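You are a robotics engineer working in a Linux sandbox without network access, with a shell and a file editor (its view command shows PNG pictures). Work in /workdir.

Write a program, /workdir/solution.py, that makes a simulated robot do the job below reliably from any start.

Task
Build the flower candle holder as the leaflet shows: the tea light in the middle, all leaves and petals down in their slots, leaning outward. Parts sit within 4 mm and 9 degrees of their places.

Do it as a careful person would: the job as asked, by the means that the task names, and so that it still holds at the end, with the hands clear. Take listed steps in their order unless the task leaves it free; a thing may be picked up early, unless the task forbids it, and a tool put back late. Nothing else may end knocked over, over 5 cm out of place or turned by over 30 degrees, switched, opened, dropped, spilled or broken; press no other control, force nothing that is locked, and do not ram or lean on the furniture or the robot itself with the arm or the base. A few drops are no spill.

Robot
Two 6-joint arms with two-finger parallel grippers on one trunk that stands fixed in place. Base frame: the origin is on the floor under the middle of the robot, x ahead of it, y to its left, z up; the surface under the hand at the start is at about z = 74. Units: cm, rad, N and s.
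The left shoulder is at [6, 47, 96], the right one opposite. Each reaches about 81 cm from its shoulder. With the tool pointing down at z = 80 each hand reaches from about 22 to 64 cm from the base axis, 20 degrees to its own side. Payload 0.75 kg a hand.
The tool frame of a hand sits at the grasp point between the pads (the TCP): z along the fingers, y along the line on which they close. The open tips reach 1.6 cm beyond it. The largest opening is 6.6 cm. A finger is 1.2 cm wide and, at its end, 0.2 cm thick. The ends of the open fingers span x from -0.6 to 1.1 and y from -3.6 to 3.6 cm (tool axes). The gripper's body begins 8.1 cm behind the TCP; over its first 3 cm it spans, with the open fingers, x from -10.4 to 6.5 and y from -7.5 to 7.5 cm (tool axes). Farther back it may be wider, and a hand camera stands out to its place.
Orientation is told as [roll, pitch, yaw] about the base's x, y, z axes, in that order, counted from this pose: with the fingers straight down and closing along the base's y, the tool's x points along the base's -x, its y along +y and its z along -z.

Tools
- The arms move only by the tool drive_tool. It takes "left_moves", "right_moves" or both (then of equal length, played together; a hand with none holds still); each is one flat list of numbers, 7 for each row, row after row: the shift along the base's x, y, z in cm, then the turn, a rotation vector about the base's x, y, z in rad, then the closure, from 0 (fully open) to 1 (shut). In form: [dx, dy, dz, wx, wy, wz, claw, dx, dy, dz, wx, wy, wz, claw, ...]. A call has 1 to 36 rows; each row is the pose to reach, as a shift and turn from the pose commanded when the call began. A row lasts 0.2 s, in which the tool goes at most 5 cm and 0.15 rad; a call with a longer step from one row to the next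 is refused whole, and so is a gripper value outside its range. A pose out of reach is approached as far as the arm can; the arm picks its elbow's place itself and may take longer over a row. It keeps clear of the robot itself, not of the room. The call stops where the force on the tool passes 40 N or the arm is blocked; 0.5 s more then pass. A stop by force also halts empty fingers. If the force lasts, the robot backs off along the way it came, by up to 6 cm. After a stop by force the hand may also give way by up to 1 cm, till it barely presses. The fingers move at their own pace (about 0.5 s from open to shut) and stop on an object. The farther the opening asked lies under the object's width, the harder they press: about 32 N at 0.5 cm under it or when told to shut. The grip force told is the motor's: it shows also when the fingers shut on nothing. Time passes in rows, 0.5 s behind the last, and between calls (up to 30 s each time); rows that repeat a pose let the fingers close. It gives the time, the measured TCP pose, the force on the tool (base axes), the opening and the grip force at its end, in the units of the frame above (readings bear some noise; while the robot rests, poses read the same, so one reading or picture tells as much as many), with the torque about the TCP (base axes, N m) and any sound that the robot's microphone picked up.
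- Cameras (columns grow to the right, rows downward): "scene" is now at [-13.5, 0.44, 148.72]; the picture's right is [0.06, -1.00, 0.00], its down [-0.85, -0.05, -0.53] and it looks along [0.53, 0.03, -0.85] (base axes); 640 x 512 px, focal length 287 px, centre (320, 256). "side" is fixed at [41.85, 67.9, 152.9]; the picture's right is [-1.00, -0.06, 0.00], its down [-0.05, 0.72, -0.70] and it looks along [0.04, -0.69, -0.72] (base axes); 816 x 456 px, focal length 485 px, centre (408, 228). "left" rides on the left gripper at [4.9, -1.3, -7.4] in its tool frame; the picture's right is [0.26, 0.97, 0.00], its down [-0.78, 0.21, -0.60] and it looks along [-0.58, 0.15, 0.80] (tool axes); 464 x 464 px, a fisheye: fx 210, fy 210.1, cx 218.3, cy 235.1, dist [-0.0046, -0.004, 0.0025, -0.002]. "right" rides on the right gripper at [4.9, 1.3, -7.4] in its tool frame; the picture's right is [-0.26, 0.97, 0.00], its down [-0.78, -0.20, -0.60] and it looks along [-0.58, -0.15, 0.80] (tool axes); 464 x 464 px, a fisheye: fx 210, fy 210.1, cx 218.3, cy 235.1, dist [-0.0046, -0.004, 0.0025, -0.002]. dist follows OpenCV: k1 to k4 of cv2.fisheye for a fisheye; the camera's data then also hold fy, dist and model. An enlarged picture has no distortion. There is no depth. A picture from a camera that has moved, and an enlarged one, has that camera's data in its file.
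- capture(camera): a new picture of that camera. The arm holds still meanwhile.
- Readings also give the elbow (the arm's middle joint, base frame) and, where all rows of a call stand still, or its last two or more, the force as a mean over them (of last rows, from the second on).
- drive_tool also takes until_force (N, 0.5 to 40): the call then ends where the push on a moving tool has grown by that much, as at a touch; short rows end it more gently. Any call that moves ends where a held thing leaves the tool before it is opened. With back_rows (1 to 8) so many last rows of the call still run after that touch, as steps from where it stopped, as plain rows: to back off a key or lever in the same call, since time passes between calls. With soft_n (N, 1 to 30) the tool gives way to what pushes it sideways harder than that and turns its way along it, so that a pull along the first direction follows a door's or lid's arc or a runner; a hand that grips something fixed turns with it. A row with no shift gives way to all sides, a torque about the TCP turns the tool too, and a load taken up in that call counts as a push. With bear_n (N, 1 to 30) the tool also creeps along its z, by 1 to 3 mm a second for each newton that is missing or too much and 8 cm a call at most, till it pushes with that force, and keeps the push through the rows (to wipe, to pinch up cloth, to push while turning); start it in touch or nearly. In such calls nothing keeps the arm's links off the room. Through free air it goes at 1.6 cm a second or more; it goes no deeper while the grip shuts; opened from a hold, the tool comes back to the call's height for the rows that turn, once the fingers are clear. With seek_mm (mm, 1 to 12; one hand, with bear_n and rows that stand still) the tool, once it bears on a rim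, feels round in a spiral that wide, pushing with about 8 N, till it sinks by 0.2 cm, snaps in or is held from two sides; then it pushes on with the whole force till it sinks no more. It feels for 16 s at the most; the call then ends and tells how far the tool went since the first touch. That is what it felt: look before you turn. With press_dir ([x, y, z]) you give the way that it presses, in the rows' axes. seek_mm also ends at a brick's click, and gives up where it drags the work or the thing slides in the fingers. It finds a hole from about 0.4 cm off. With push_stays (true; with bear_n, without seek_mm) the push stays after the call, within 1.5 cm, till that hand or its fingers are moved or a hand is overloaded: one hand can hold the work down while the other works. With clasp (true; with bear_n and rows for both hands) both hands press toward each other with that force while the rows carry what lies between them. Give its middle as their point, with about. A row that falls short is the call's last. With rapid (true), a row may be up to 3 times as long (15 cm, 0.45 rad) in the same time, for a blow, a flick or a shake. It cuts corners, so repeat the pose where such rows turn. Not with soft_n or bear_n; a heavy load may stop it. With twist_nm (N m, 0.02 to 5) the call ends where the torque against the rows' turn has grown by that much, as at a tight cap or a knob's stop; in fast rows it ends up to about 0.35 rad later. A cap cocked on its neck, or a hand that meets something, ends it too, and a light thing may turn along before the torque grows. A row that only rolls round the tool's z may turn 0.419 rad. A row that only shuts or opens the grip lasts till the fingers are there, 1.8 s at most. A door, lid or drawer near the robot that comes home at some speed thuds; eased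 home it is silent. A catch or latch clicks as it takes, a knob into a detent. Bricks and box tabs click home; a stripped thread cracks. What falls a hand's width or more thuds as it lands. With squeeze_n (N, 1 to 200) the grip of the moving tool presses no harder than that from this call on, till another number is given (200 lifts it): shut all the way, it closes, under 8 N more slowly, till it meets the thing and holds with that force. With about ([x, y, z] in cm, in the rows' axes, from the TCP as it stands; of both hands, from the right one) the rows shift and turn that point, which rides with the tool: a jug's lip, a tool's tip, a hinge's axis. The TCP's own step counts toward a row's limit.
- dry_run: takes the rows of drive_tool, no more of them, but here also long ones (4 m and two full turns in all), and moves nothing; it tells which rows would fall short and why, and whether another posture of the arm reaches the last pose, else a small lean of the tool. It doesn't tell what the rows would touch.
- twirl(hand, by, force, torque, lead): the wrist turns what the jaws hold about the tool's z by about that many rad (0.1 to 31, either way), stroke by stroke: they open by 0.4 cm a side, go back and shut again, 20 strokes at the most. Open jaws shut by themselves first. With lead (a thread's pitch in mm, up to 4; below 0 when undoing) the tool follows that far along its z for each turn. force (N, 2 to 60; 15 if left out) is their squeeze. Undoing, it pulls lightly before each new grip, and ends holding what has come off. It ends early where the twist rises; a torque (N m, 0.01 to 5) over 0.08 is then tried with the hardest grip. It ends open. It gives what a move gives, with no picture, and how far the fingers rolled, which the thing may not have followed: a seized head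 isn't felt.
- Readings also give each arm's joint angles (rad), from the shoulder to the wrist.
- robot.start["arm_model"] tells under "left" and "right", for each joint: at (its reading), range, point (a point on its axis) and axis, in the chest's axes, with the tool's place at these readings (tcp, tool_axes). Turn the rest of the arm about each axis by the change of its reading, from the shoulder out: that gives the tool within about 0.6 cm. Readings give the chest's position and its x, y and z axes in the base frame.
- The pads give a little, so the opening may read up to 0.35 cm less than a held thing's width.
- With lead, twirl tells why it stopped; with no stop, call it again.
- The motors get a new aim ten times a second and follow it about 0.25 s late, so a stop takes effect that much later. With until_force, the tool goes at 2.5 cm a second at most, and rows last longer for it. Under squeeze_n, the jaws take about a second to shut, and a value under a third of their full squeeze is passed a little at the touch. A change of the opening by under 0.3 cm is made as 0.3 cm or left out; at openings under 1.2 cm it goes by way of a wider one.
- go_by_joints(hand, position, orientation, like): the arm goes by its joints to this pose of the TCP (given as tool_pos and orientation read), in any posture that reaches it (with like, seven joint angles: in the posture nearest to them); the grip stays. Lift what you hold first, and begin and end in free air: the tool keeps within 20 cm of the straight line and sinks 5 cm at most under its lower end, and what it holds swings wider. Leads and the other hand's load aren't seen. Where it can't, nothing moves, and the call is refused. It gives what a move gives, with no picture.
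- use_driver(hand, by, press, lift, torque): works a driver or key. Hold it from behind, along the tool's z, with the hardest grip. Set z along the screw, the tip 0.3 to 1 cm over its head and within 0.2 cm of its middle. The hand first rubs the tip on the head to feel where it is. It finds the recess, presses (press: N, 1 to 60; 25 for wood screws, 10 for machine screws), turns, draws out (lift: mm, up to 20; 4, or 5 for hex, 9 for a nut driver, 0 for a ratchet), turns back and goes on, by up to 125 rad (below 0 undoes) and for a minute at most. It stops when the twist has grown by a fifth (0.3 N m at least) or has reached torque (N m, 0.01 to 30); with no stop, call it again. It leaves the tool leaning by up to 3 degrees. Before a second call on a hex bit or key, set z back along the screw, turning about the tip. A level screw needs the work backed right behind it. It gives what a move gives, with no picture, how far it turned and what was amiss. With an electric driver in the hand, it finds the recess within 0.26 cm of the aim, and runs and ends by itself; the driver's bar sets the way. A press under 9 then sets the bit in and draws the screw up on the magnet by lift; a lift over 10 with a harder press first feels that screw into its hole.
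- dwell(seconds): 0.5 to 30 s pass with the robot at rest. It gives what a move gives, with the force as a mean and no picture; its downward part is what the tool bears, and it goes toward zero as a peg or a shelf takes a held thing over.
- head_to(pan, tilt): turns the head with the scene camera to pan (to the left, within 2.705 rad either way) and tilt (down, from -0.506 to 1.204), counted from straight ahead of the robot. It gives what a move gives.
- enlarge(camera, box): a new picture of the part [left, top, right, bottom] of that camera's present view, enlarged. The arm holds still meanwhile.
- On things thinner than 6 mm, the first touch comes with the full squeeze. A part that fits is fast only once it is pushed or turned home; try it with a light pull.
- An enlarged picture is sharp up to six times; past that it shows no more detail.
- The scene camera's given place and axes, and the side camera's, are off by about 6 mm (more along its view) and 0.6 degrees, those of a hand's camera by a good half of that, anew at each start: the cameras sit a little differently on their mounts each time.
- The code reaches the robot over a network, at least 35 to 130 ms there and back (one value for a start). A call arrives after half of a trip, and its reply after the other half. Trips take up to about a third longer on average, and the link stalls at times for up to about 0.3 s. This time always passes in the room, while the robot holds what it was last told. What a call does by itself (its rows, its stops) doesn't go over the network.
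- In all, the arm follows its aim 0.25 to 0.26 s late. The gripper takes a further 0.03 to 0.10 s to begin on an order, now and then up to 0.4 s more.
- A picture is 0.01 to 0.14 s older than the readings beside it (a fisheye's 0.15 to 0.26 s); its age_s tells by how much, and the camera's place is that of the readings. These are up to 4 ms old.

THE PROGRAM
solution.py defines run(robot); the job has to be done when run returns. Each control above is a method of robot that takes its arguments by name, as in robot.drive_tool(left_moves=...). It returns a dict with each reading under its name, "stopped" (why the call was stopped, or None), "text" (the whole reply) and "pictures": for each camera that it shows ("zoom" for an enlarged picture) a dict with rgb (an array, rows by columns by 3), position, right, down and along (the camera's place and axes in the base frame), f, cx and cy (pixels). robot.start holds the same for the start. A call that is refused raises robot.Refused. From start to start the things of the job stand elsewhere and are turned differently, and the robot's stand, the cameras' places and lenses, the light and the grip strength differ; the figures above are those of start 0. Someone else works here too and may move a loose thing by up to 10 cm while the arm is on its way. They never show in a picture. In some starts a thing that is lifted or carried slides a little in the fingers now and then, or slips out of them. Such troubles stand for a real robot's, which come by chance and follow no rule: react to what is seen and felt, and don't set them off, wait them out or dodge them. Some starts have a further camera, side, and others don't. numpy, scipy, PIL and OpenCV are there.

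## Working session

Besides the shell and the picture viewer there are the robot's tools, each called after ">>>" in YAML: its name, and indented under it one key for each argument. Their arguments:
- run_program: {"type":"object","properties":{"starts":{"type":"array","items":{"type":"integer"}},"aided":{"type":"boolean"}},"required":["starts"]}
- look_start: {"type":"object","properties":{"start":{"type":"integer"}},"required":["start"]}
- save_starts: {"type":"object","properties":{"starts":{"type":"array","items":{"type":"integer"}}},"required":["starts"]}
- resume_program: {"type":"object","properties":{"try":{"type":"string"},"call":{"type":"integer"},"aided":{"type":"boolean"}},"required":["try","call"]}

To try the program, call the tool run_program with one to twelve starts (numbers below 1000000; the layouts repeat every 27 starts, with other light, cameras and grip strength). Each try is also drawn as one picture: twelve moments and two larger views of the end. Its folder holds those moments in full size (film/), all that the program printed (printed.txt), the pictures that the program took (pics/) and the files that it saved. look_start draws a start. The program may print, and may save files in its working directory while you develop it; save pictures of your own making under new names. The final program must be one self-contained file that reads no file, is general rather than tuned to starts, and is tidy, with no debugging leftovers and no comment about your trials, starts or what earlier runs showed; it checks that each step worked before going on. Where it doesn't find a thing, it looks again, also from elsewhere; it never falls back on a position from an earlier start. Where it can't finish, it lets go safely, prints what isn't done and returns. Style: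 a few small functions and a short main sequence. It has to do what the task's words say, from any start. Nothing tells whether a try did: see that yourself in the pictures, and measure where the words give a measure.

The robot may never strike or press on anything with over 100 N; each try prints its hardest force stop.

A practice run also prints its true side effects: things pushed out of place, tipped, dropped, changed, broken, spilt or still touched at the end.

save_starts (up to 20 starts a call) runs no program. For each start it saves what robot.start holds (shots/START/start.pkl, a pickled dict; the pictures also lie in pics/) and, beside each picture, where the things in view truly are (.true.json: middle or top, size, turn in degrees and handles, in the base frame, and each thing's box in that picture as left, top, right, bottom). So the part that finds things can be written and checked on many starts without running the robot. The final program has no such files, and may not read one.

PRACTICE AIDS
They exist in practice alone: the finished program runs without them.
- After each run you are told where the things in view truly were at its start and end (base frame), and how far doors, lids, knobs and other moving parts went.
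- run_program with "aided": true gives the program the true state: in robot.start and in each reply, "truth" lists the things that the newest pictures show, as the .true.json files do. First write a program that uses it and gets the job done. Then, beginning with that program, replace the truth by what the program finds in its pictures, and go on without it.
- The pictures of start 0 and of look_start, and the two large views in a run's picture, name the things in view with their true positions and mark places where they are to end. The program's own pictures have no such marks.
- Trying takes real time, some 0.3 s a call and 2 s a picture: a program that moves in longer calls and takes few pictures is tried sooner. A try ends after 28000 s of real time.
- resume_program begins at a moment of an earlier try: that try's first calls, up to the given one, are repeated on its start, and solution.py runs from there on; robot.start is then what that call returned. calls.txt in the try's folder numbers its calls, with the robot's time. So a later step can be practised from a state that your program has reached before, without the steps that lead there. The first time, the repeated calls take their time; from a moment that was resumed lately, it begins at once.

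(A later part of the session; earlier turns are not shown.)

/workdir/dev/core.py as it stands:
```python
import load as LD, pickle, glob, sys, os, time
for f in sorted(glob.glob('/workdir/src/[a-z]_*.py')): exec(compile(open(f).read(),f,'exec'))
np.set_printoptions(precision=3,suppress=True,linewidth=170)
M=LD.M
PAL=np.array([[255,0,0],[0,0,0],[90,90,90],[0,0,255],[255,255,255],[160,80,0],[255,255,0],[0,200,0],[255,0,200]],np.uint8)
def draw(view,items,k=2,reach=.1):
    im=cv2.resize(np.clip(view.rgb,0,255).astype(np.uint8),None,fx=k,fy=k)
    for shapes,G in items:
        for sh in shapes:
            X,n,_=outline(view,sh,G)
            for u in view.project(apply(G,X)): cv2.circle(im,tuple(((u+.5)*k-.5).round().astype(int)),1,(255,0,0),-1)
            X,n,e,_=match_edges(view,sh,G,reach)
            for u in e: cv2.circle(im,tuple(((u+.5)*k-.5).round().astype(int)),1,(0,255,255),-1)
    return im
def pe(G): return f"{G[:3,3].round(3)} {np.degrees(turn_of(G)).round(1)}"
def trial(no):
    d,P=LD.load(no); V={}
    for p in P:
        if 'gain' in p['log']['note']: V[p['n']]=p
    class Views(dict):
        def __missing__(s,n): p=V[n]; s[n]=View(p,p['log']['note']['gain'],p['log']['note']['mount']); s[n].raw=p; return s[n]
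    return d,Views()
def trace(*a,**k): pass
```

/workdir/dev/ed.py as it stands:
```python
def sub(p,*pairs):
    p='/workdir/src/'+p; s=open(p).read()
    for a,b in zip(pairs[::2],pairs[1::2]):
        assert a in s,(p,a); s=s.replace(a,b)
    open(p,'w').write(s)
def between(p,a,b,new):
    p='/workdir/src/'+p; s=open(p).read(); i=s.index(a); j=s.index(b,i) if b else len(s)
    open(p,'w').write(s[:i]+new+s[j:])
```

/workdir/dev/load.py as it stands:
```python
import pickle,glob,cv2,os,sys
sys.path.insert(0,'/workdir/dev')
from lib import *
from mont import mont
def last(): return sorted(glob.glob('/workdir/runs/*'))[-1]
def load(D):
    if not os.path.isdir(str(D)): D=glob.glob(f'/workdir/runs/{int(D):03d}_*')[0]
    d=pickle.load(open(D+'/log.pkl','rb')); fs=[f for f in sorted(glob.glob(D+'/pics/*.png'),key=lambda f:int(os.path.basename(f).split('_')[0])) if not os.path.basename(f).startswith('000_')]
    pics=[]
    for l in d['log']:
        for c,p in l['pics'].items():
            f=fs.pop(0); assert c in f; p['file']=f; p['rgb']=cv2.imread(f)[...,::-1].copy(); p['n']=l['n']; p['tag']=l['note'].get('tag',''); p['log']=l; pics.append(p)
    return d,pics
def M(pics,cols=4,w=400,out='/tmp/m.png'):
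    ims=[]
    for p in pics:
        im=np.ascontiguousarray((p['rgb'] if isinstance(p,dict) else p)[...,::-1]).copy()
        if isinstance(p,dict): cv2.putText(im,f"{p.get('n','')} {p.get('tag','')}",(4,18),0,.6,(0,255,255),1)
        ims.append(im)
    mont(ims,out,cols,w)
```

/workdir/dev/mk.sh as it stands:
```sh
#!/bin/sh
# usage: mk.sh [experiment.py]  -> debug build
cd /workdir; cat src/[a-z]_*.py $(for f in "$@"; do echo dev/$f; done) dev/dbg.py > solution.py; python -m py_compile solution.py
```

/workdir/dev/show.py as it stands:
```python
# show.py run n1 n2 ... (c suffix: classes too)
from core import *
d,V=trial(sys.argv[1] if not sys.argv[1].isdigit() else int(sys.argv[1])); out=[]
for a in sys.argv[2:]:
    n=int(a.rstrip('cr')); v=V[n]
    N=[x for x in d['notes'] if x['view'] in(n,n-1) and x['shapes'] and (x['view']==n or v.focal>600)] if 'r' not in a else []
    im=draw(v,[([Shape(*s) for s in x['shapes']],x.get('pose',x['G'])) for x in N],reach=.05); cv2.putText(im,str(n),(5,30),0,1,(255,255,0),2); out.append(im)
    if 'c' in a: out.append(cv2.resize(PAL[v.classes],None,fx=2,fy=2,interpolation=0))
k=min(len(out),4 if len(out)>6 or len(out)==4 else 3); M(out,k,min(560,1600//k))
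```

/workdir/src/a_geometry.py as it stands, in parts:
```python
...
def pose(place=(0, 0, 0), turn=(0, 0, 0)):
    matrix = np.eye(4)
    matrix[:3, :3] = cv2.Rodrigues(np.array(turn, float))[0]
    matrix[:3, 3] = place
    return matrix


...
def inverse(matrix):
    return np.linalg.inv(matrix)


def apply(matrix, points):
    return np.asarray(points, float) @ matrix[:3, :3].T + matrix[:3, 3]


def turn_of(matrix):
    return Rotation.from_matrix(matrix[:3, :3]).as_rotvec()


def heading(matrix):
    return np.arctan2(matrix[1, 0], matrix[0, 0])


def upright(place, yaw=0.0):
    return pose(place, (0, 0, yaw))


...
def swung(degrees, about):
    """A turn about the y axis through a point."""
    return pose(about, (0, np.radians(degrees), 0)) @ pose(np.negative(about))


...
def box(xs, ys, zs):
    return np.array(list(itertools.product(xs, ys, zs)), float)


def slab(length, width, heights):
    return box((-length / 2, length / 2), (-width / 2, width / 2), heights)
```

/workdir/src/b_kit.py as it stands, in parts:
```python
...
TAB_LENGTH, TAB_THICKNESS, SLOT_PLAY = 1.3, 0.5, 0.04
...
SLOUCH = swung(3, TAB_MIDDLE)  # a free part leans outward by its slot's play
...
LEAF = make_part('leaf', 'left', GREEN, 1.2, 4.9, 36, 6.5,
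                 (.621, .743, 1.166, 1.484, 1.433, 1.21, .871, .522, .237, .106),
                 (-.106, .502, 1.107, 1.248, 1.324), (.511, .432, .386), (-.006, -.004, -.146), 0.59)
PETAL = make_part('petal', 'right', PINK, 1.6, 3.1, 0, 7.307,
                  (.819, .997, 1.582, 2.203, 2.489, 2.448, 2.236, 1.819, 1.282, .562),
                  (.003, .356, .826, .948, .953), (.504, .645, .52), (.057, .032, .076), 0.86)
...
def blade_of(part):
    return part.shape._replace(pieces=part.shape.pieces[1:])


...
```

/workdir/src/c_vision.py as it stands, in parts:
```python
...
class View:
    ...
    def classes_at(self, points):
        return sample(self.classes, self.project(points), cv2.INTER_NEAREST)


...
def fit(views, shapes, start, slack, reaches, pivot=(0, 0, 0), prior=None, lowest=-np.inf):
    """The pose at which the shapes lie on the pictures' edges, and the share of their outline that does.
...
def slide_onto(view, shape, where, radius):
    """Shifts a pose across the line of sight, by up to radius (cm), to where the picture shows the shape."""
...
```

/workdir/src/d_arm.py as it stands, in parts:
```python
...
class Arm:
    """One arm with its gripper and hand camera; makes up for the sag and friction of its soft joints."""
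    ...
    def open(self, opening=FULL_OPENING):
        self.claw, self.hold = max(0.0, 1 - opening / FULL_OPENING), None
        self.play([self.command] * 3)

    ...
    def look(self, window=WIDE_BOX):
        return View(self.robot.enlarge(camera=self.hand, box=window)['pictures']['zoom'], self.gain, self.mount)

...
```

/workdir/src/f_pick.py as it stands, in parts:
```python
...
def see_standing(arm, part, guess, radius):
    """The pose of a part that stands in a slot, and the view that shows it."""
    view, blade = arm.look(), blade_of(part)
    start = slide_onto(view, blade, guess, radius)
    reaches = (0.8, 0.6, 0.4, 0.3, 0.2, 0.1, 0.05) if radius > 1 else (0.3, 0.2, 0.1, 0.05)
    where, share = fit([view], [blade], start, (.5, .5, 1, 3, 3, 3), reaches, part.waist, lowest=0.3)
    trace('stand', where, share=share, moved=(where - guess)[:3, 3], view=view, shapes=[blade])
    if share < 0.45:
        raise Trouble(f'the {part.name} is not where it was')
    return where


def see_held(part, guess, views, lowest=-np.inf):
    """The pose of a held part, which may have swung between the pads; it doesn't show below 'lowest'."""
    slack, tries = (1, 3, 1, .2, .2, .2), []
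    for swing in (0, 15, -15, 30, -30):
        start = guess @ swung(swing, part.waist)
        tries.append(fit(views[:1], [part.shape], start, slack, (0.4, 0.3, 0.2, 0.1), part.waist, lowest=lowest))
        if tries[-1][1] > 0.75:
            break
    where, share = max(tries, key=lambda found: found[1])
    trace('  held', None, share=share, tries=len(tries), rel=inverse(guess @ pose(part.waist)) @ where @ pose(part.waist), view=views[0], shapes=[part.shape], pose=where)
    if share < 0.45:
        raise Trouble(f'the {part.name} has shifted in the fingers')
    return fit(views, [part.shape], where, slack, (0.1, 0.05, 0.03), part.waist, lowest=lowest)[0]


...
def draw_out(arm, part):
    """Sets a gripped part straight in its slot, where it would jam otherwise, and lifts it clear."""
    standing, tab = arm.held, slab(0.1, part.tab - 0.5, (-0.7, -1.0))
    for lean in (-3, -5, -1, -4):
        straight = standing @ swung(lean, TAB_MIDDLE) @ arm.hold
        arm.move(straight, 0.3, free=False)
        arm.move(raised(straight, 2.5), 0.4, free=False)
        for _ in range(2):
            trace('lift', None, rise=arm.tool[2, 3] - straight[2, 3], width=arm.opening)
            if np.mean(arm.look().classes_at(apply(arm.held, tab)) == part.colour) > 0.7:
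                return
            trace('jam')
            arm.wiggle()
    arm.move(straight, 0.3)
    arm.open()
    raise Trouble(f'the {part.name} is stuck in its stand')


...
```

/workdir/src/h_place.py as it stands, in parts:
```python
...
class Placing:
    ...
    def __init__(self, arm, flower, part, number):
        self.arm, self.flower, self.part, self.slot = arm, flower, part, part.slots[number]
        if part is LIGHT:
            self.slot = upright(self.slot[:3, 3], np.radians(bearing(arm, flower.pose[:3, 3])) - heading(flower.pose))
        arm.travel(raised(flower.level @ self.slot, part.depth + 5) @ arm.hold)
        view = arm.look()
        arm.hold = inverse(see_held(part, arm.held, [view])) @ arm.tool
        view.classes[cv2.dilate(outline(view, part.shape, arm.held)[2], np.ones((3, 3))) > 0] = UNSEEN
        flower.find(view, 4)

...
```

View /tmp/m.png

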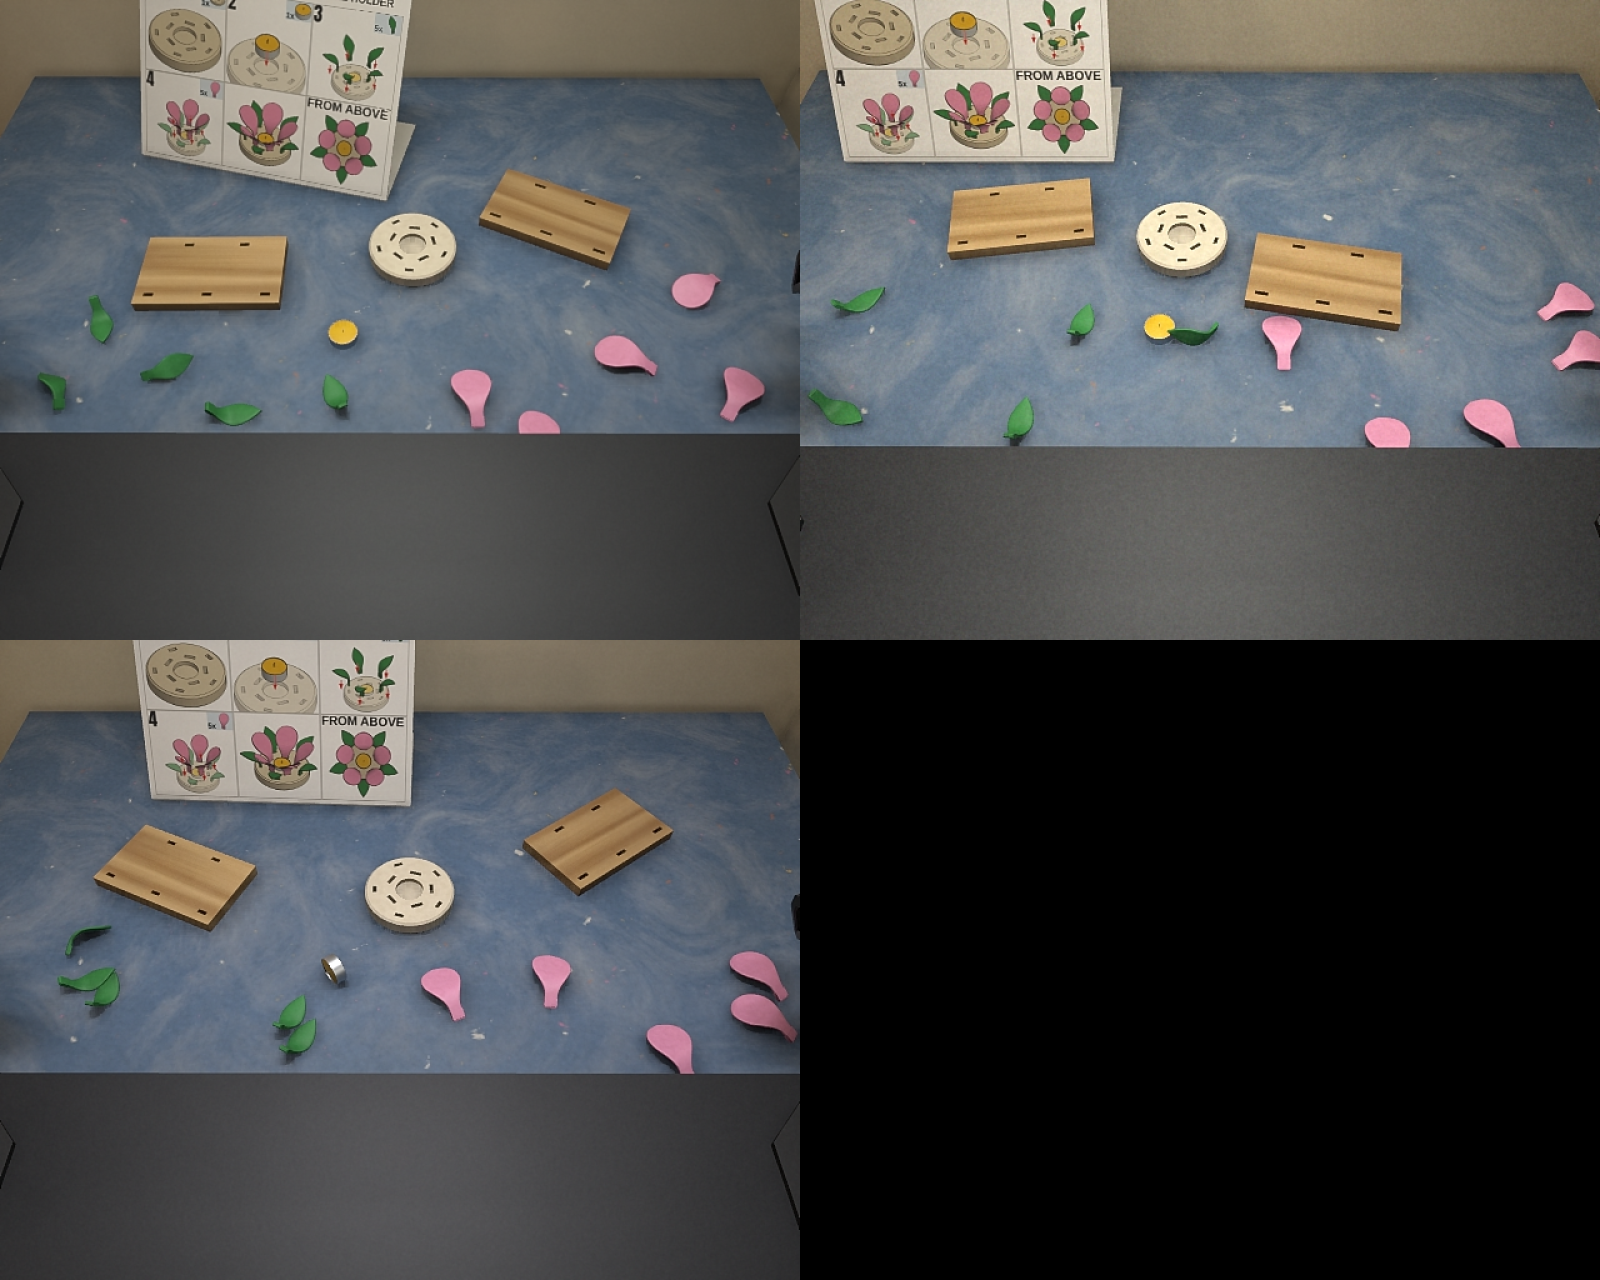

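```bash
cd /workdir/dev; grep -E "lift|jam|shut|grip" ../runs/023_start5/trace.txt | cut -c1-60 | paste -sd' ' | fold -w 200; grep -h lift ../runs/022*/trace.txt | awk '{print $3}' | paste -sd' '; N=$(grep jam ../runs/023_start5/trace.txt | awk '{print $1}' | head -9 | paste -sd' '); python show.py ../runs/023_start5 $(echo $N | awk '{print $1"c",$2,$5"c",$9}')
```

```text
20 grip [ 0.01 -0.08 -0.12] [-1.5 -0.2 -0. ] 21 shut  width=3.68 38 grip [ 0.05 -0.04  0.08] [ 0.1 -0.4 -0. ] 39 shut  width=2.80 41 lift  rise=2.36 width=2.80 54 grip [-0.04 -0.   -0.07] [ 0.2 -0.8 -
0.2] 55 shut  width=2.80 57 lift  rise=2.48 width=2.80 70 grip [-0.03 -0.08  0.14] [-0.1 -0.5 -0.2] 71 shut  width=2.80 73 lift  rise=2.15 width=2.80 88 grip [-0.12 -0.03  0.01] [ 0.2 -0.2  0. ] 89 sh
ut  width=2.80 91 lift  rise=1.76 width=2.80 104 grip [ 0.08 -0.02 -0.14] [ 0.1 -0.4  0.1] 105 shut  width=2.80 107 lift  rise=1.76 width=2.80 125 grip [ 0.14 -0.07  0.09] [-0.   0.5 -2.5] 126 shut  w
idth=4.82 128 lift  rise=2.36 width=4.82 129 jam  130 lift  rise=2.79 width=4.82 131 jam  134 lift  rise=2.39 width=4.82 151 grip [0.12 0.04 0.29] [-0.1  0.7 -2.6] 152 shut  width=4.82 154 lift  rise=
2.38 width=4.82 155 jam  156 lift  rise=2.85 width=4.82 173 grip [0.07 0.02 0.07] [-0.3  0.1 -1. ] 174 shut  width=4.82 176 lift  rise=2.16 width=4.82 177 jam  178 lift  rise=2.75 width=4.82 179 jam  
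182 lift  rise=2.18 width=4.82 183 jam  184 lift  rise=2.52 width=4.82 185 jam  188 lift  rise=2.39 width=4.82 205 grip [0.21 0.08 0.37] [ 0.5  0.4 -2. ] 206 shut  width=4.82 208 lift  rise=2.16 width
=4.82 223 grip [-0.01 -0.06 -0.08] [-0.1  0.3 -1.7] 224 shut  width=4.82 226 lift  rise=2.15 width=4.82 227 jam  228 lift  rise=2.85 width=4.82 229 jam  232 lift  rise=2.00 width=4.80
rise=2.81 rise=2.42 rise=2.29 rise=2.38 rise=2.31 rise=2.25 rise=2.23 rise=1.86 rise=2.08 rise=2.64 rise=2.11 rise=2.07 rise=1.93 rise=2.61 rise=2.63 rise=2.60 rise=2.42 rise=2.39 rise=2.18 rise=2.01 rise=1.99 rise=2.20 rise=2.37
```

View /tmp/m.png

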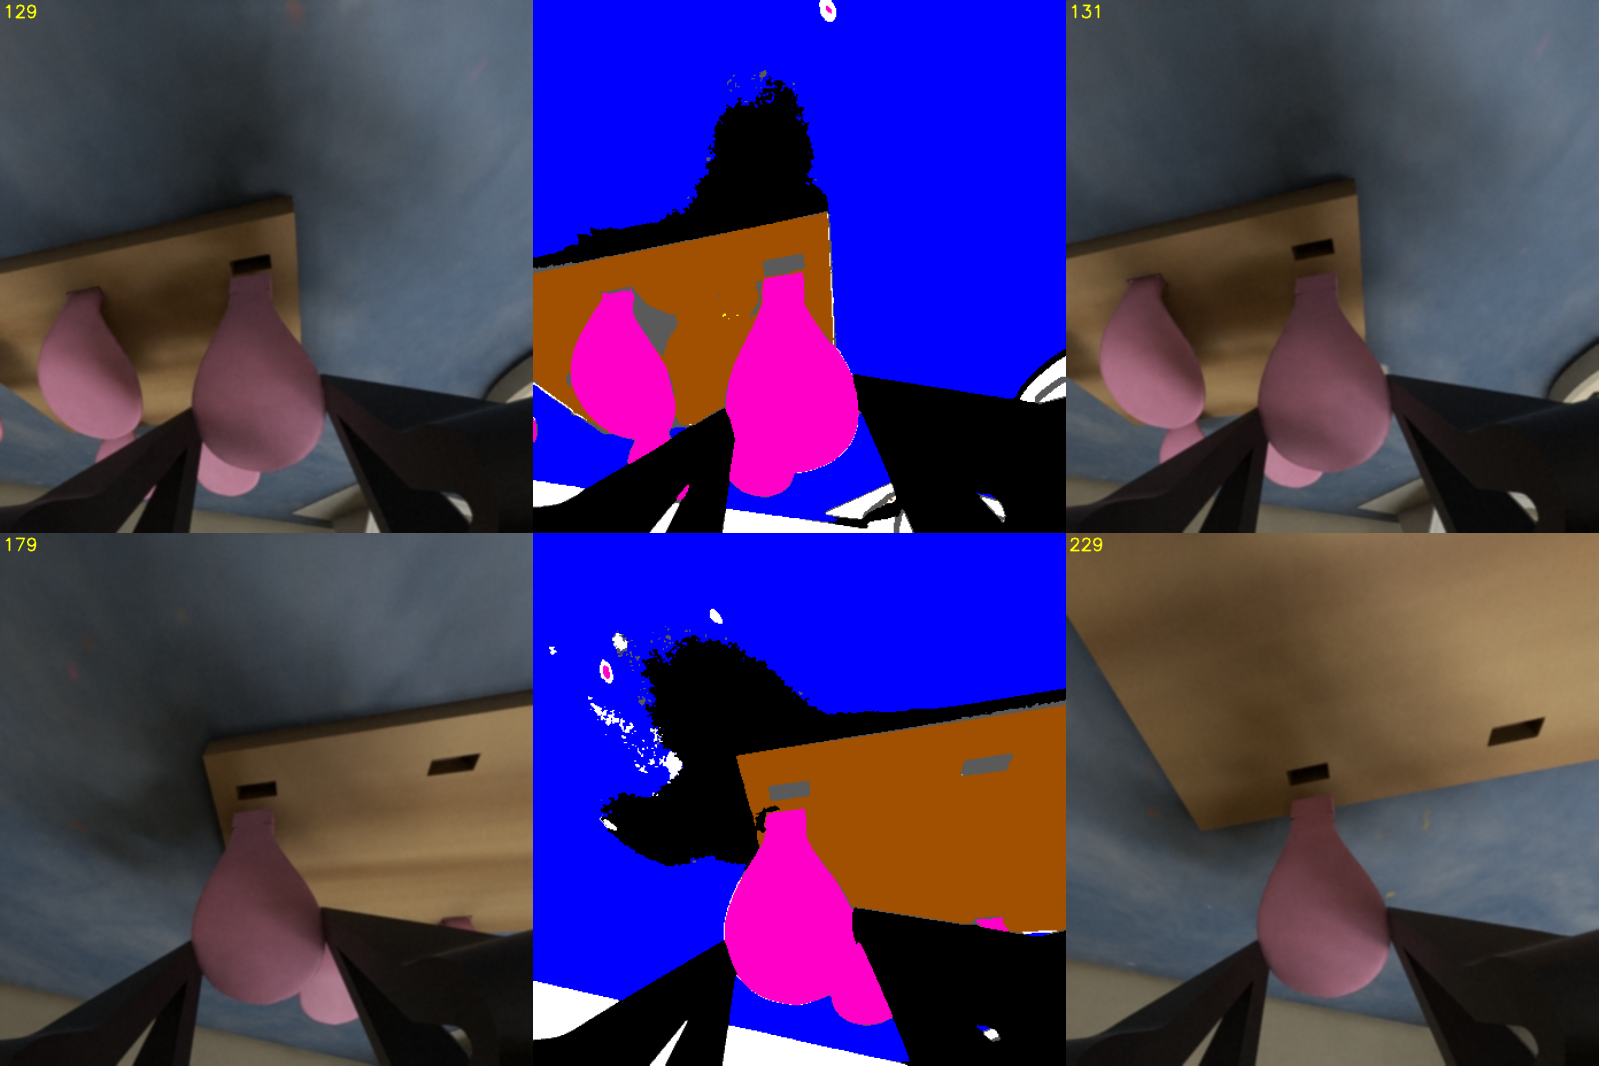

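```bash
cd /workdir/dev; python - <<'E'
from core import *
for D,ns in (('020_start0',(151,152,153,188,189,190,191)),('020_start2',(190,191,192))):
    d=pickle.load(open(f'../runs/{D}/log.pkl','rb'))
    for n in ns:
        r=d['log'][n-1]['reply']; print(n,r['left_tool_pos'],r['left_force'],r['left_width'])
d=pickle.load(open(f'../runs/023_start5/log.pkl','rb'))
for l in d['log'][114:130]:
    if 'cmd' in l['note']: n=l['note']; print(l['n'],(1000*(n['cmd']-n['q'])).round(),n['q'].round(3))
E
sed -n '/^114/,/^128/p' ../runs/023_start5/trace.txt; sed -n '/^16[0-9]/,/^176/p' ../runs/023_start5/trace.txt; python show.py ../runs/023_start5 117 125 173 205
```

```text
151 [44.3, 18.12, 79.19] [-0.7, 1.0, 0.6] 2.78
152 [44.28, 18.13, 81.94] [-1.1, 0.6, -1.7] 2.78
153 [44.32, 18.06, 91.92] [1.4, -1.2, -0.7] 2.78
188 [52.56, 29.98, 78.97] [0.5, 0.0, -0.2] 2.78
189 [52.43, 30.01, 81.39] [3.5, -3.1, -1.8] 2.78
190 [52.15, 30.04, 91.53] [-2.4, 1.3, -5.9] 2.78
191 [39.3, -3.06, 91.25] [-3.5, 5.6, -5.5] 2.76
190 [53.52, 25.03, 78.72] [-3.7, 2.3, -0.8] 2.79
191 [53.41, 25.16, 81.4] [-3.1, 0.9, -1.2] 2.73
192 [53.43, 25.17, 92.0] [3.7, -2.2, 0.8] 2.73
116 [ 0. -6. -4. -0. -3. -2.] [-0.052 -0.389  2.552  0.031  0.609 -0.072]
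117 [ -3. -22.  -5.   1.  -8.  -0.] [ 0.386  0.505  1.418  0.098  0.901 -0.286]
118 [  2. -24.  -4.  -2.  -2.   0.] [ 0.38   0.534  1.446  0.105  0.841 -0.293]
120 [ -2. -23.  -3.   2.  -6.  -3.] [ 0.398  0.547  1.568  0.124  0.708 -0.3  ]
122 [  1. -21.  -8.  -0.  -0.   0.] [ 0.376  0.596  1.607  0.147  0.612 -0.312]
124 [ -0. -24.  -6.   8.  -1.  -9.] [ 0.37   0.599  1.602  0.13   0.608 -0.266]
126 [ -1. -23.  -7.   6.  -2.  -5.] [ 0.371  0.598  1.602  0.133  0.609 -0.27 ]
127 [ -1. -42.   4.   6.  -9.   0.] [ 0.366  0.572  1.663  0.164  0.527 -0.308]
128 [  2. -44. -12.  -3.   0.   6.] [ 0.366  0.525  1.652  0.153  0.585 -0.292]
130 [ -1. -39.  -7.  -3.   3.  -2.] [ 0.369  0.52   1.647  0.152  0.582 -0.284]
165 stand [ 61.7  -39.35  76.06] [-0.8  3.2 35.8] share=0.76 moved=[-1.6   0.16  0.26]
167 stand [ 61.88 -40.07  75.93] [-0.7  3.  35.7] share=0.72 moved=[ 0.18 -0.72 -0.13]
169 stand [ 62.02 -40.41  75.97] [-0.8  2.9 34.7] share=0.69 moved=[ 0.14 -0.35  0.04]
171 stand [ 62.08 -40.39  76.05] [-0.9  2.7 34. ] share=0.73 moved=[0.06 0.02 0.08]
173 stand [ 62.08 -40.34  76.06] [-0.8  2.7 33. ] share=0.72 moved=[-0.    0.05  0.01]
173 grip [0.07 0.02 0.07] [-0.3  0.1 -1. ]
174 shut  width=4.82
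176 lift  rise=2.16 width=4.82Traceback (most recent call last):
  File "/workdir/dev/show.py", line 5, in <module>
    n=int(a.rstrip('cr')); v=V[n]
                             ~^^^
  File "/workdir/dev/core.py", line 21, in __missing__
    def __missing__(s,n): p=V[n]; s[n]=View(p,p['log']['note']['gain'],p['log']['note']['mount']); s[n].raw=p; return s[n]
                            ~^^^
KeyError: 117
```

View /tmp/m.png

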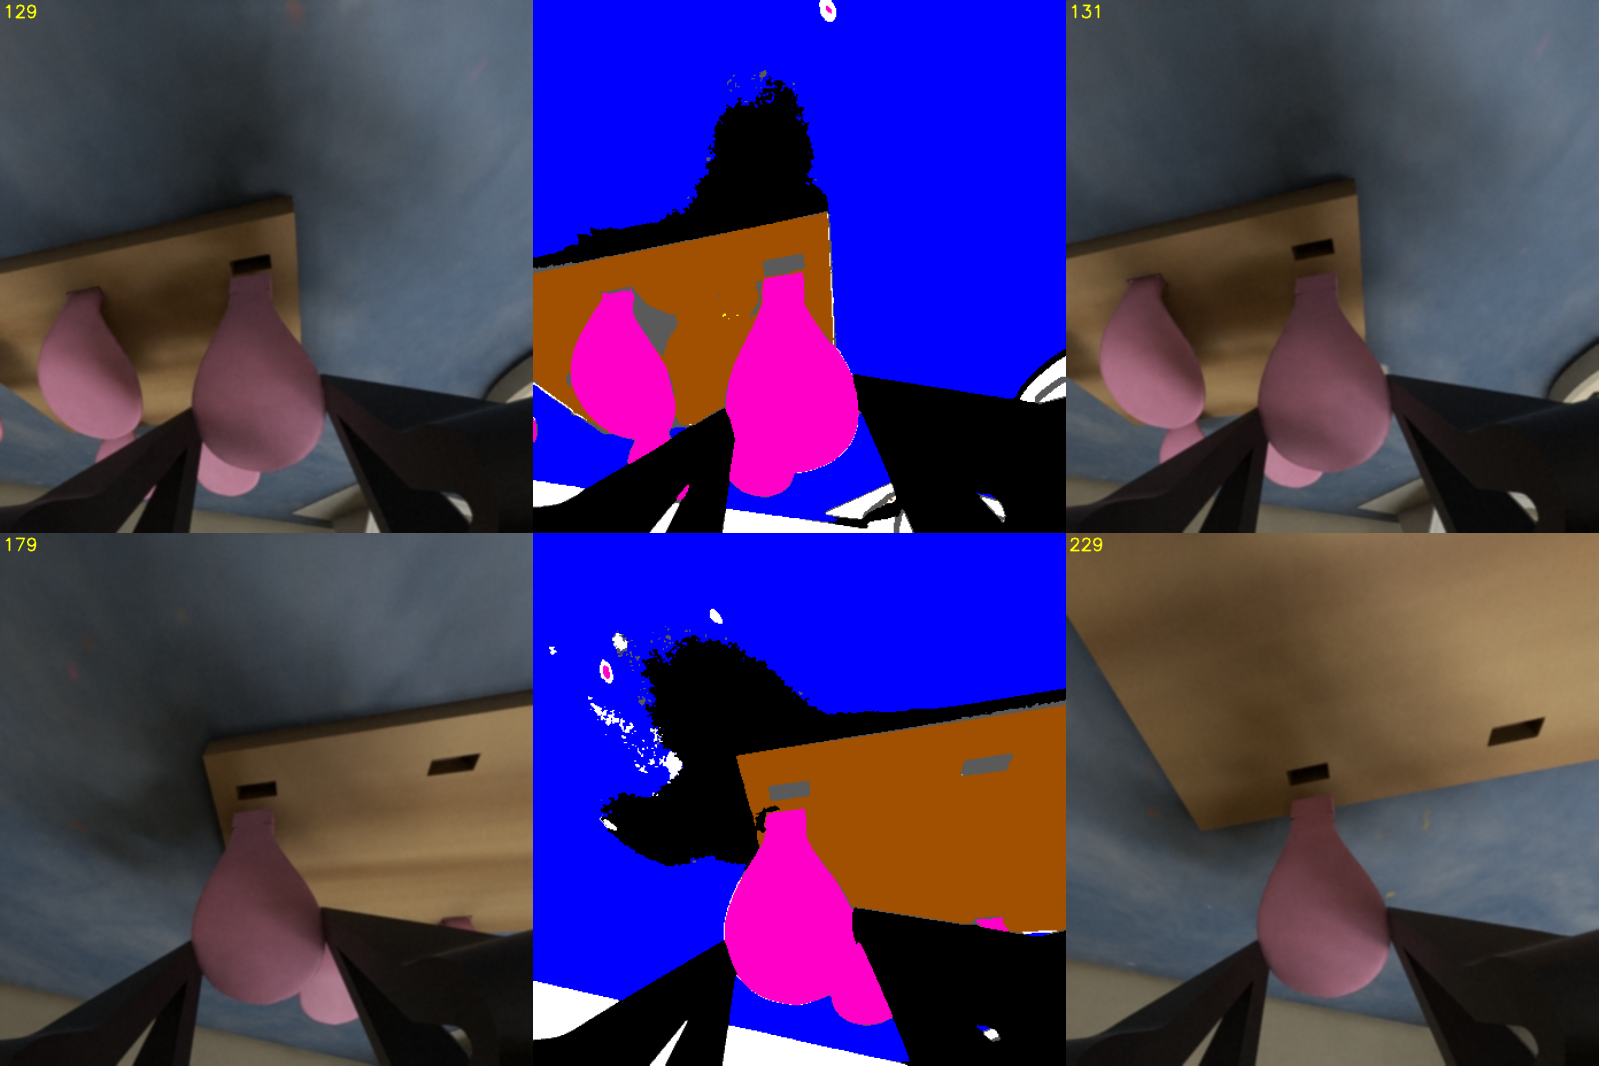

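```bash
cd /workdir/dev; cat > tjam.py <<'E'
from core import *
for D in sys.argv[1:]:
    d,V=trial(D); N=d['notes']; L=d['log']; res=[]
    for i,x in enumerate(N):
        if x['tag']=='shut' and i+1<len(N) and N[i+1]['tag']=='lift':
            st=N[i-2]; part=LEAF if x['width']<3.5 else PETAL
            hold=inverse(st['G'])@L[x['n']-1]['note']['tool']; n=N[i+1]['n']
            tab=slab(0.1, part.tab - 0.6, (-0.5, -0.8)); o=[]
            for v,g in ((V[n+1],L[n-1]['note']['tool']@inverse(hold)),(V[st['view']],st['G'])):
                G=see_held(part,g,[v],0.3)
                o.append(np.mean(v.classes_at(apply(G,tab))==part.colour))
            full=see_held(part,L[n-1]['note']['tool']@inverse(hold),[V[n+1]]); b=see_held(part,L[n-1]['note']['tool']@inverse(hold),[V[n+1]],.3)
            g=L[n-1]['note']['tool']@inverse(hold)
            res.append(f"{o[0]:.1f}/{o[1]:.1f}({np.degrees(turn_of(inverse(full)@b))[1]:.0f},{np.degrees(turn_of(inverse(full)@g))[1]:.0f})")
    print(D[-10:],*res)
E
python tjam.py ../runs/022_start[013] ../runs/023*
```

```text
022_start0 1.0/0.0(0,-0) 1.0/0.0(0,0) 1.0/0.0(-1,-2) 1.0/0.0(1,-1) 1.0/0.0(0,-0) 1.0/0.2(2,1) 1.0/0.2(1,1) 1.0/0.2(1,1) 1.0/0.4(1,0)
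022_start1 1.0/0.2(-0,-0) 1.0/0.2(-1,-1) 1.0/0.4(-2,-2) 1.0/0.2(-1,-1)
022_start3 1.0/0.2(0,-1) 1.0/0.1(1,-1) 1.0/0.2(0,-1) 1.0/0.0(0,-2) 1.0/0.0(1,-1) 1.0/0.8(1,1) 1.0/0.4(1,1) 1.0/0.2(1,1) 1.0/0.2(0,1) 1.0/0.5(1,1)
023_start0 1.0/0.1(-0,-0) 1.0/0.0(0,0) 1.0/0.0(-0,-1) 1.0/0.0(-0,-2) 1.0/0.2(0,-1) 1.0/0.2(1,1) 1.0/0.4(2,1) 1.0/0.2(1,1) 1.0/0.2(1,1) 1.0/0.2(1,0)
023_start1 1.0/0.2(-0,-1) 1.0/0.2(-2,-2) 1.0/0.2(-1,-2) 1.0/0.1(-1,-1) 1.0/0.1(-1,-1) 1.0/0.2(0,-1) 1.0/0.2(1,-1) 1.0/0.2(1,-1) 1.0/0.2(1,-1) 1.0/0.2(1,-1)
023_start5 1.0/0.1(-0,-1) 1.0/0.0(1,-1) 1.0/0.0(-0,-1) 1.0/0.0(0,-2) 1.0/0.0(0,-2) 1.0/0.0(-0,-2) 1.0/0.0(0,-1) 1.0/0.0(1,12) 1.0/0.0(1,-1) 1.0/0.0(1,0)
```

```bash
cd /workdir/dev; sed -i 's/tab=slab(0.1, part.tab - 0.6, (-0.5, -0.8))/tab=box((-.25,),(-.3,0,.3),(-.5,-.7,-.9))/; s/G=see_held(part,g,\[v\],0.3)/G=see_held(part,g,[v])/' tjam.py; python tjam.py ../runs/022_start[13] ../runs/023_start[15]; python - <<'E'
from core import *
d,V=trial('/workdir/runs/023_start5'); N=d['notes']; L=d['log']
st=[x for x in N if x['tag']=='stand' and x['n']==173][0]
hold=inverse(st['G'])@L[173]['note']['tool']; g=L[175]['note']['tool']@inverse(hold); v=V[177]; out=[draw(V[173],[([PETAL.shape],st['G'])],reach=.05)]
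for sw in (0,-15):
    G,s=fit([v],[PETAL.shape],g@swung(sw,PETAL.waist),(1,3,1,.2,.2,.2),(.4,.3,.2,.1),PETAL.waist); print(sw,s,pe(inverse(g)@G)); out.append(draw(v,[([PETAL.shape],G)],reach=.05))
M([o[400:900,200:700] for o in out],3,500)
E
```

```text
022_start1 1.0/0.0(-0,-0) 1.0/0.0(-1,-1) 1.0/0.0(-2,-2) 1.0/0.0(-1,-1)
022_start3 1.0/0.0(0,-1) 1.0/0.0(1,-1) 1.0/0.0(0,-1) 1.0/0.0(0,-2) 1.0/0.0(1,-1) 1.0/0.0(1,1) 1.0/0.0(1,1) 1.0/0.0(1,1) 1.0/0.0(0,1) 1.0/0.0(1,1)
023_start1 1.0/0.0(-0,-1) 1.0/0.0(-2,-2) 1.0/0.0(-1,-2) 1.0/0.0(-1,-1) 1.0/0.0(-1,-1) 1.0/0.0(0,-1) 1.0/0.0(1,-1) 1.0/0.0(1,-1) 1.0/0.0(1,-1) 1.0/0.0(1,-1)
023_start5 1.0/0.0(-0,-1) 1.0/0.0(1,-1) 1.0/0.0(-0,-1) 1.0/0.0(0,-2) 1.0/0.0(0,-2) 1.0/0.0(-0,-2) 1.0/0.0(0,-1) 1.0/0.0(1,12) 1.0/0.0(1,-1) 1.0/0.0(1,0)
0 0.5657142857142857 [ 0.094  0.124 -0.061] [ 0.8 -1.7 -1.4]
-15 0.5941176470588235 [ 0.78   0.077 -0.476] [  0.8 -12.7  -0.3]
```

View /tmp/m.png

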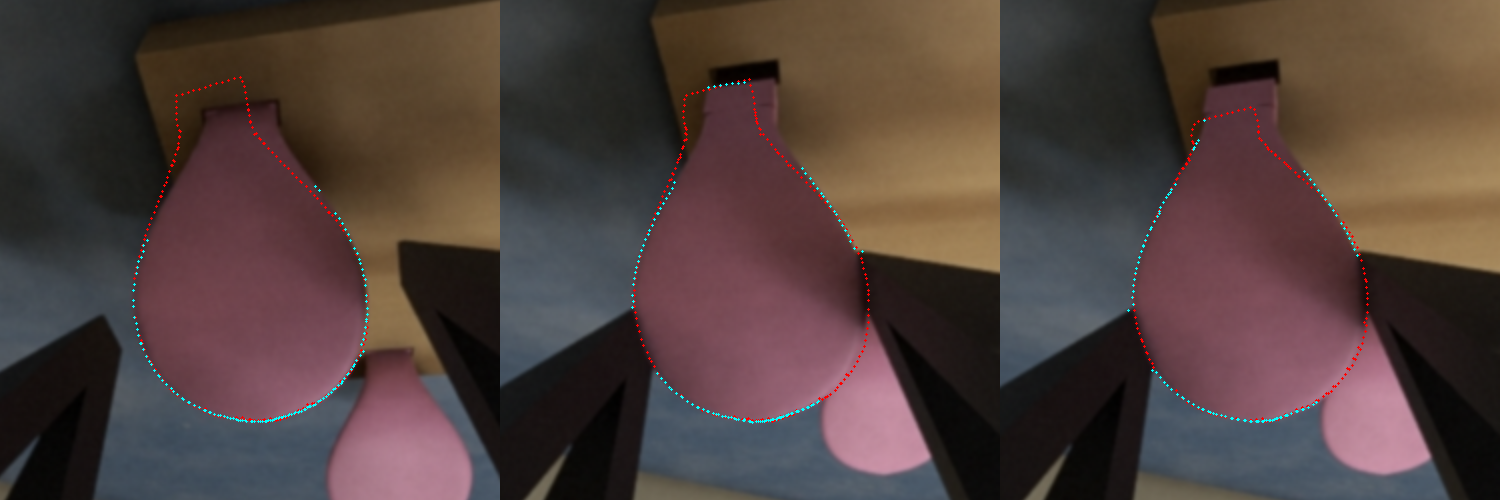

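```bash
cd /workdir/dev; cat > tstand.py <<'E'
from core import *
res={}
for D in sys.argv[1:]:
    d,V=trial(D); N=d['notes']; L=d['log']
    for i,x in enumerate(N):
        if x['tag']=='shut' and i+1<len(N) and N[i+1]['tag']=='lift':
            j=i-2
            while N[j-1]['tag']=='stand': j-=1
            S=N[j:i-1]; part=LEAF if x['width']<3.5 else PETAL; blade=blade_of(part)
            T=L[x['n']-1]['note']['tool']; n=N[i+1]['n']; T2=L[n-1]['note']['tool']
            ref,sh=fit([V[n+1]],[part.shape],T2@inverse(T)@S[-1]['G'],(6,6,6,.4,.4,.4),(.8,.6,.5,.4,.3,.2,.1,.05),part.waist)
            ref=T@inverse(T2)@ref
            g0=upright(S[0]['G'][:3,3]-S[0]['moved'],heading(S[0]['G']))@SLOUCH
            for name,s1,s2 in (('old',(.5,.5,1),(.5,.5,1)),('2/1',(2,2,3),(1,1,1.5)),('4/2',(4,4,4),(2,2,2)),('4/4',(4,4,4),(4,4,4)),('4,2,4/4,1,4',(4,2,4),(4,1,4))):
                G=g0
                for k,s in enumerate(S):
                    v=V[s['view']]; rad=(5,1.5,.6,.6,.6)[k]
                    G,share=fit([v],[blade],slide_onto(v,blade,G,rad),(*(s1 if rad>1 else s2),3,3,3),(0.8, 0.6, 0.4, 0.3, 0.2, 0.1, 0.05) if rad>1 else (.4,.3,.2,.1,.05),part.waist,lowest=.3)
                R=inverse(ref@pose(part.waist))@G@pose(part.waist)
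                res.setdefault((part.name,name),[]).append([*R[:3,3],*np.degrees(turn_of(R)),share,sh])
for k,v in sorted(res.items()):
    v=np.array(v); print(k,'mean',v.mean(0).round(2),'sd',v.std(0).round(2),'max',np.abs(v[:,:6]).max(0).round(1),v[:,6:].min(0).round(2))
E
python tjam.py >/dev/null; time python tstand.py ../runs/022_start[013] ../runs/023*
```

```text
('leaf', '2/1') mean [ 0.02  0.02 -0.03 -0.36 -0.38 -0.11  0.95  0.89] sd [0.04 0.07 0.05 0.86 0.91 0.32 0.02 0.05] max [0.1 0.2 0.1 1.9 2.6 0.7] [0.9  0.76]
('leaf', '4,2,4/4,1,4') mean [ 0.02  0.02 -0.03 -0.16 -0.39 -0.01  0.94  0.89] sd [0.04 0.07 0.05 0.83 0.91 0.31 0.02 0.05] max [0.1 0.2 0.1 1.5 2.5 0.7] [0.89 0.76]
('leaf', '4/2') mean [ 0.02  0.02 -0.03 -0.2  -0.41 -0.04  0.95  0.89] sd [0.04 0.07 0.05 0.9  0.98 0.31 0.02 0.05] max [0.1 0.2 0.1 1.7 2.8 0.7] [0.9  0.76]
('leaf', '4/4') mean [ 0.02  0.02 -0.03 -0.13 -0.48 -0.01  0.94  0.89] sd [0.04 0.07 0.05 0.9  0.99 0.31 0.02 0.05] max [0.1 0.2 0.1 1.6 3.  0.7] [0.89 0.76]
('leaf', 'old') mean [ 0.01  0.03 -0.04 -0.98 -1.18 -0.57  0.95  0.89] sd [0.04 0.07 0.05 1.66 0.75 0.71 0.03 0.05] max [0.1 0.2 0.2 4.1 2.8 1.8] [0.85 0.76]
('petal', '2/1') mean [ 0.   -0.02 -0.02 -0.22  0.28 -0.53  0.9   0.84] sd [0.04 0.08 0.07 0.86 0.64 0.51 0.06 0.11] max [0.1 0.2 0.3 2.8 2.  1.4] [0.79 0.61]
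('petal', '4,2,4/4,1,4') mean [ 0.01 -0.02 -0.02 -0.17  0.34 -0.66  0.9   0.84] sd [0.04 0.08 0.07 0.72 0.8  0.71 0.06 0.11] max [0.1 0.2 0.3 1.3 3.4 3.3] [0.79 0.61]
('petal', '4/2') mean [ 0.01 -0.02 -0.02 -0.21  0.45 -0.74  0.9   0.84] sd [0.04 0.08 0.07 0.7  0.77 0.7  0.06 0.11] max [0.1 0.2 0.3 1.3 2.9 3.1] [0.8  0.61]
('petal', '4/4') mean [ 0.01 -0.02 -0.02 -0.22  0.58 -0.77  0.9   0.84] sd [0.04 0.08 0.07 0.74 0.87 0.72 0.06 0.11] max [0.1 0.2 0.3 1.3 3.7 3.4] [0.79 0.61]
('petal', 'old') mean [ 0.02 -0.02 -0.03 -0.88  0.3   0.02  0.86  0.84] sd [0.06 0.08 0.08 2.57 0.97 1.23 0.11 0.11] max [0.1 0.2 0.3 7.2 2.4 3.6] [0.52 0.61]
real	0m55.294s
user	0m54.639s
sys	0m0.516s
```

```bash
cd /workdir/dev; python - <<'E'
from ed import *
sub('f_pick.py',"(.5, .5, 1, 3, 3, 3)","(3, 1.2, 2, 3, 3, 3)","else (0.3, 0.2, 0.1, 0.05)","else (0.4, 0.3, 0.2, 0.1, 0.05)",
"slack, tries = (1, 3, 1, .2, .2, .2), []","slack, tries = (2, 3, 2, .2, .2, .2), []",
"    where, share = max(tries, key=lambda found: found[1])\n","    where, share = max(tries, key=lambda found: found[1] + 0.15 * (found is tries[0]))\n",
"slab(0.1, part.tab - 0.5, (-0.7, -1.0))","box((-TAB_THICKNESS / 2,), (-0.3, 0, 0.3), (-0.5, -0.7, -0.9))",
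"            if np.mean(arm.look().classes_at(apply(arm.held, tab)) == part.colour) > 0.7:\n",
"            view = arm.look()\n            if np.mean(view.classes_at(apply(see_held(part, arm.held, [view]), tab)) == part.colour) > 0.7:\n")
E
cd ..
dev/mk.sh
```

```text
(no output)
```

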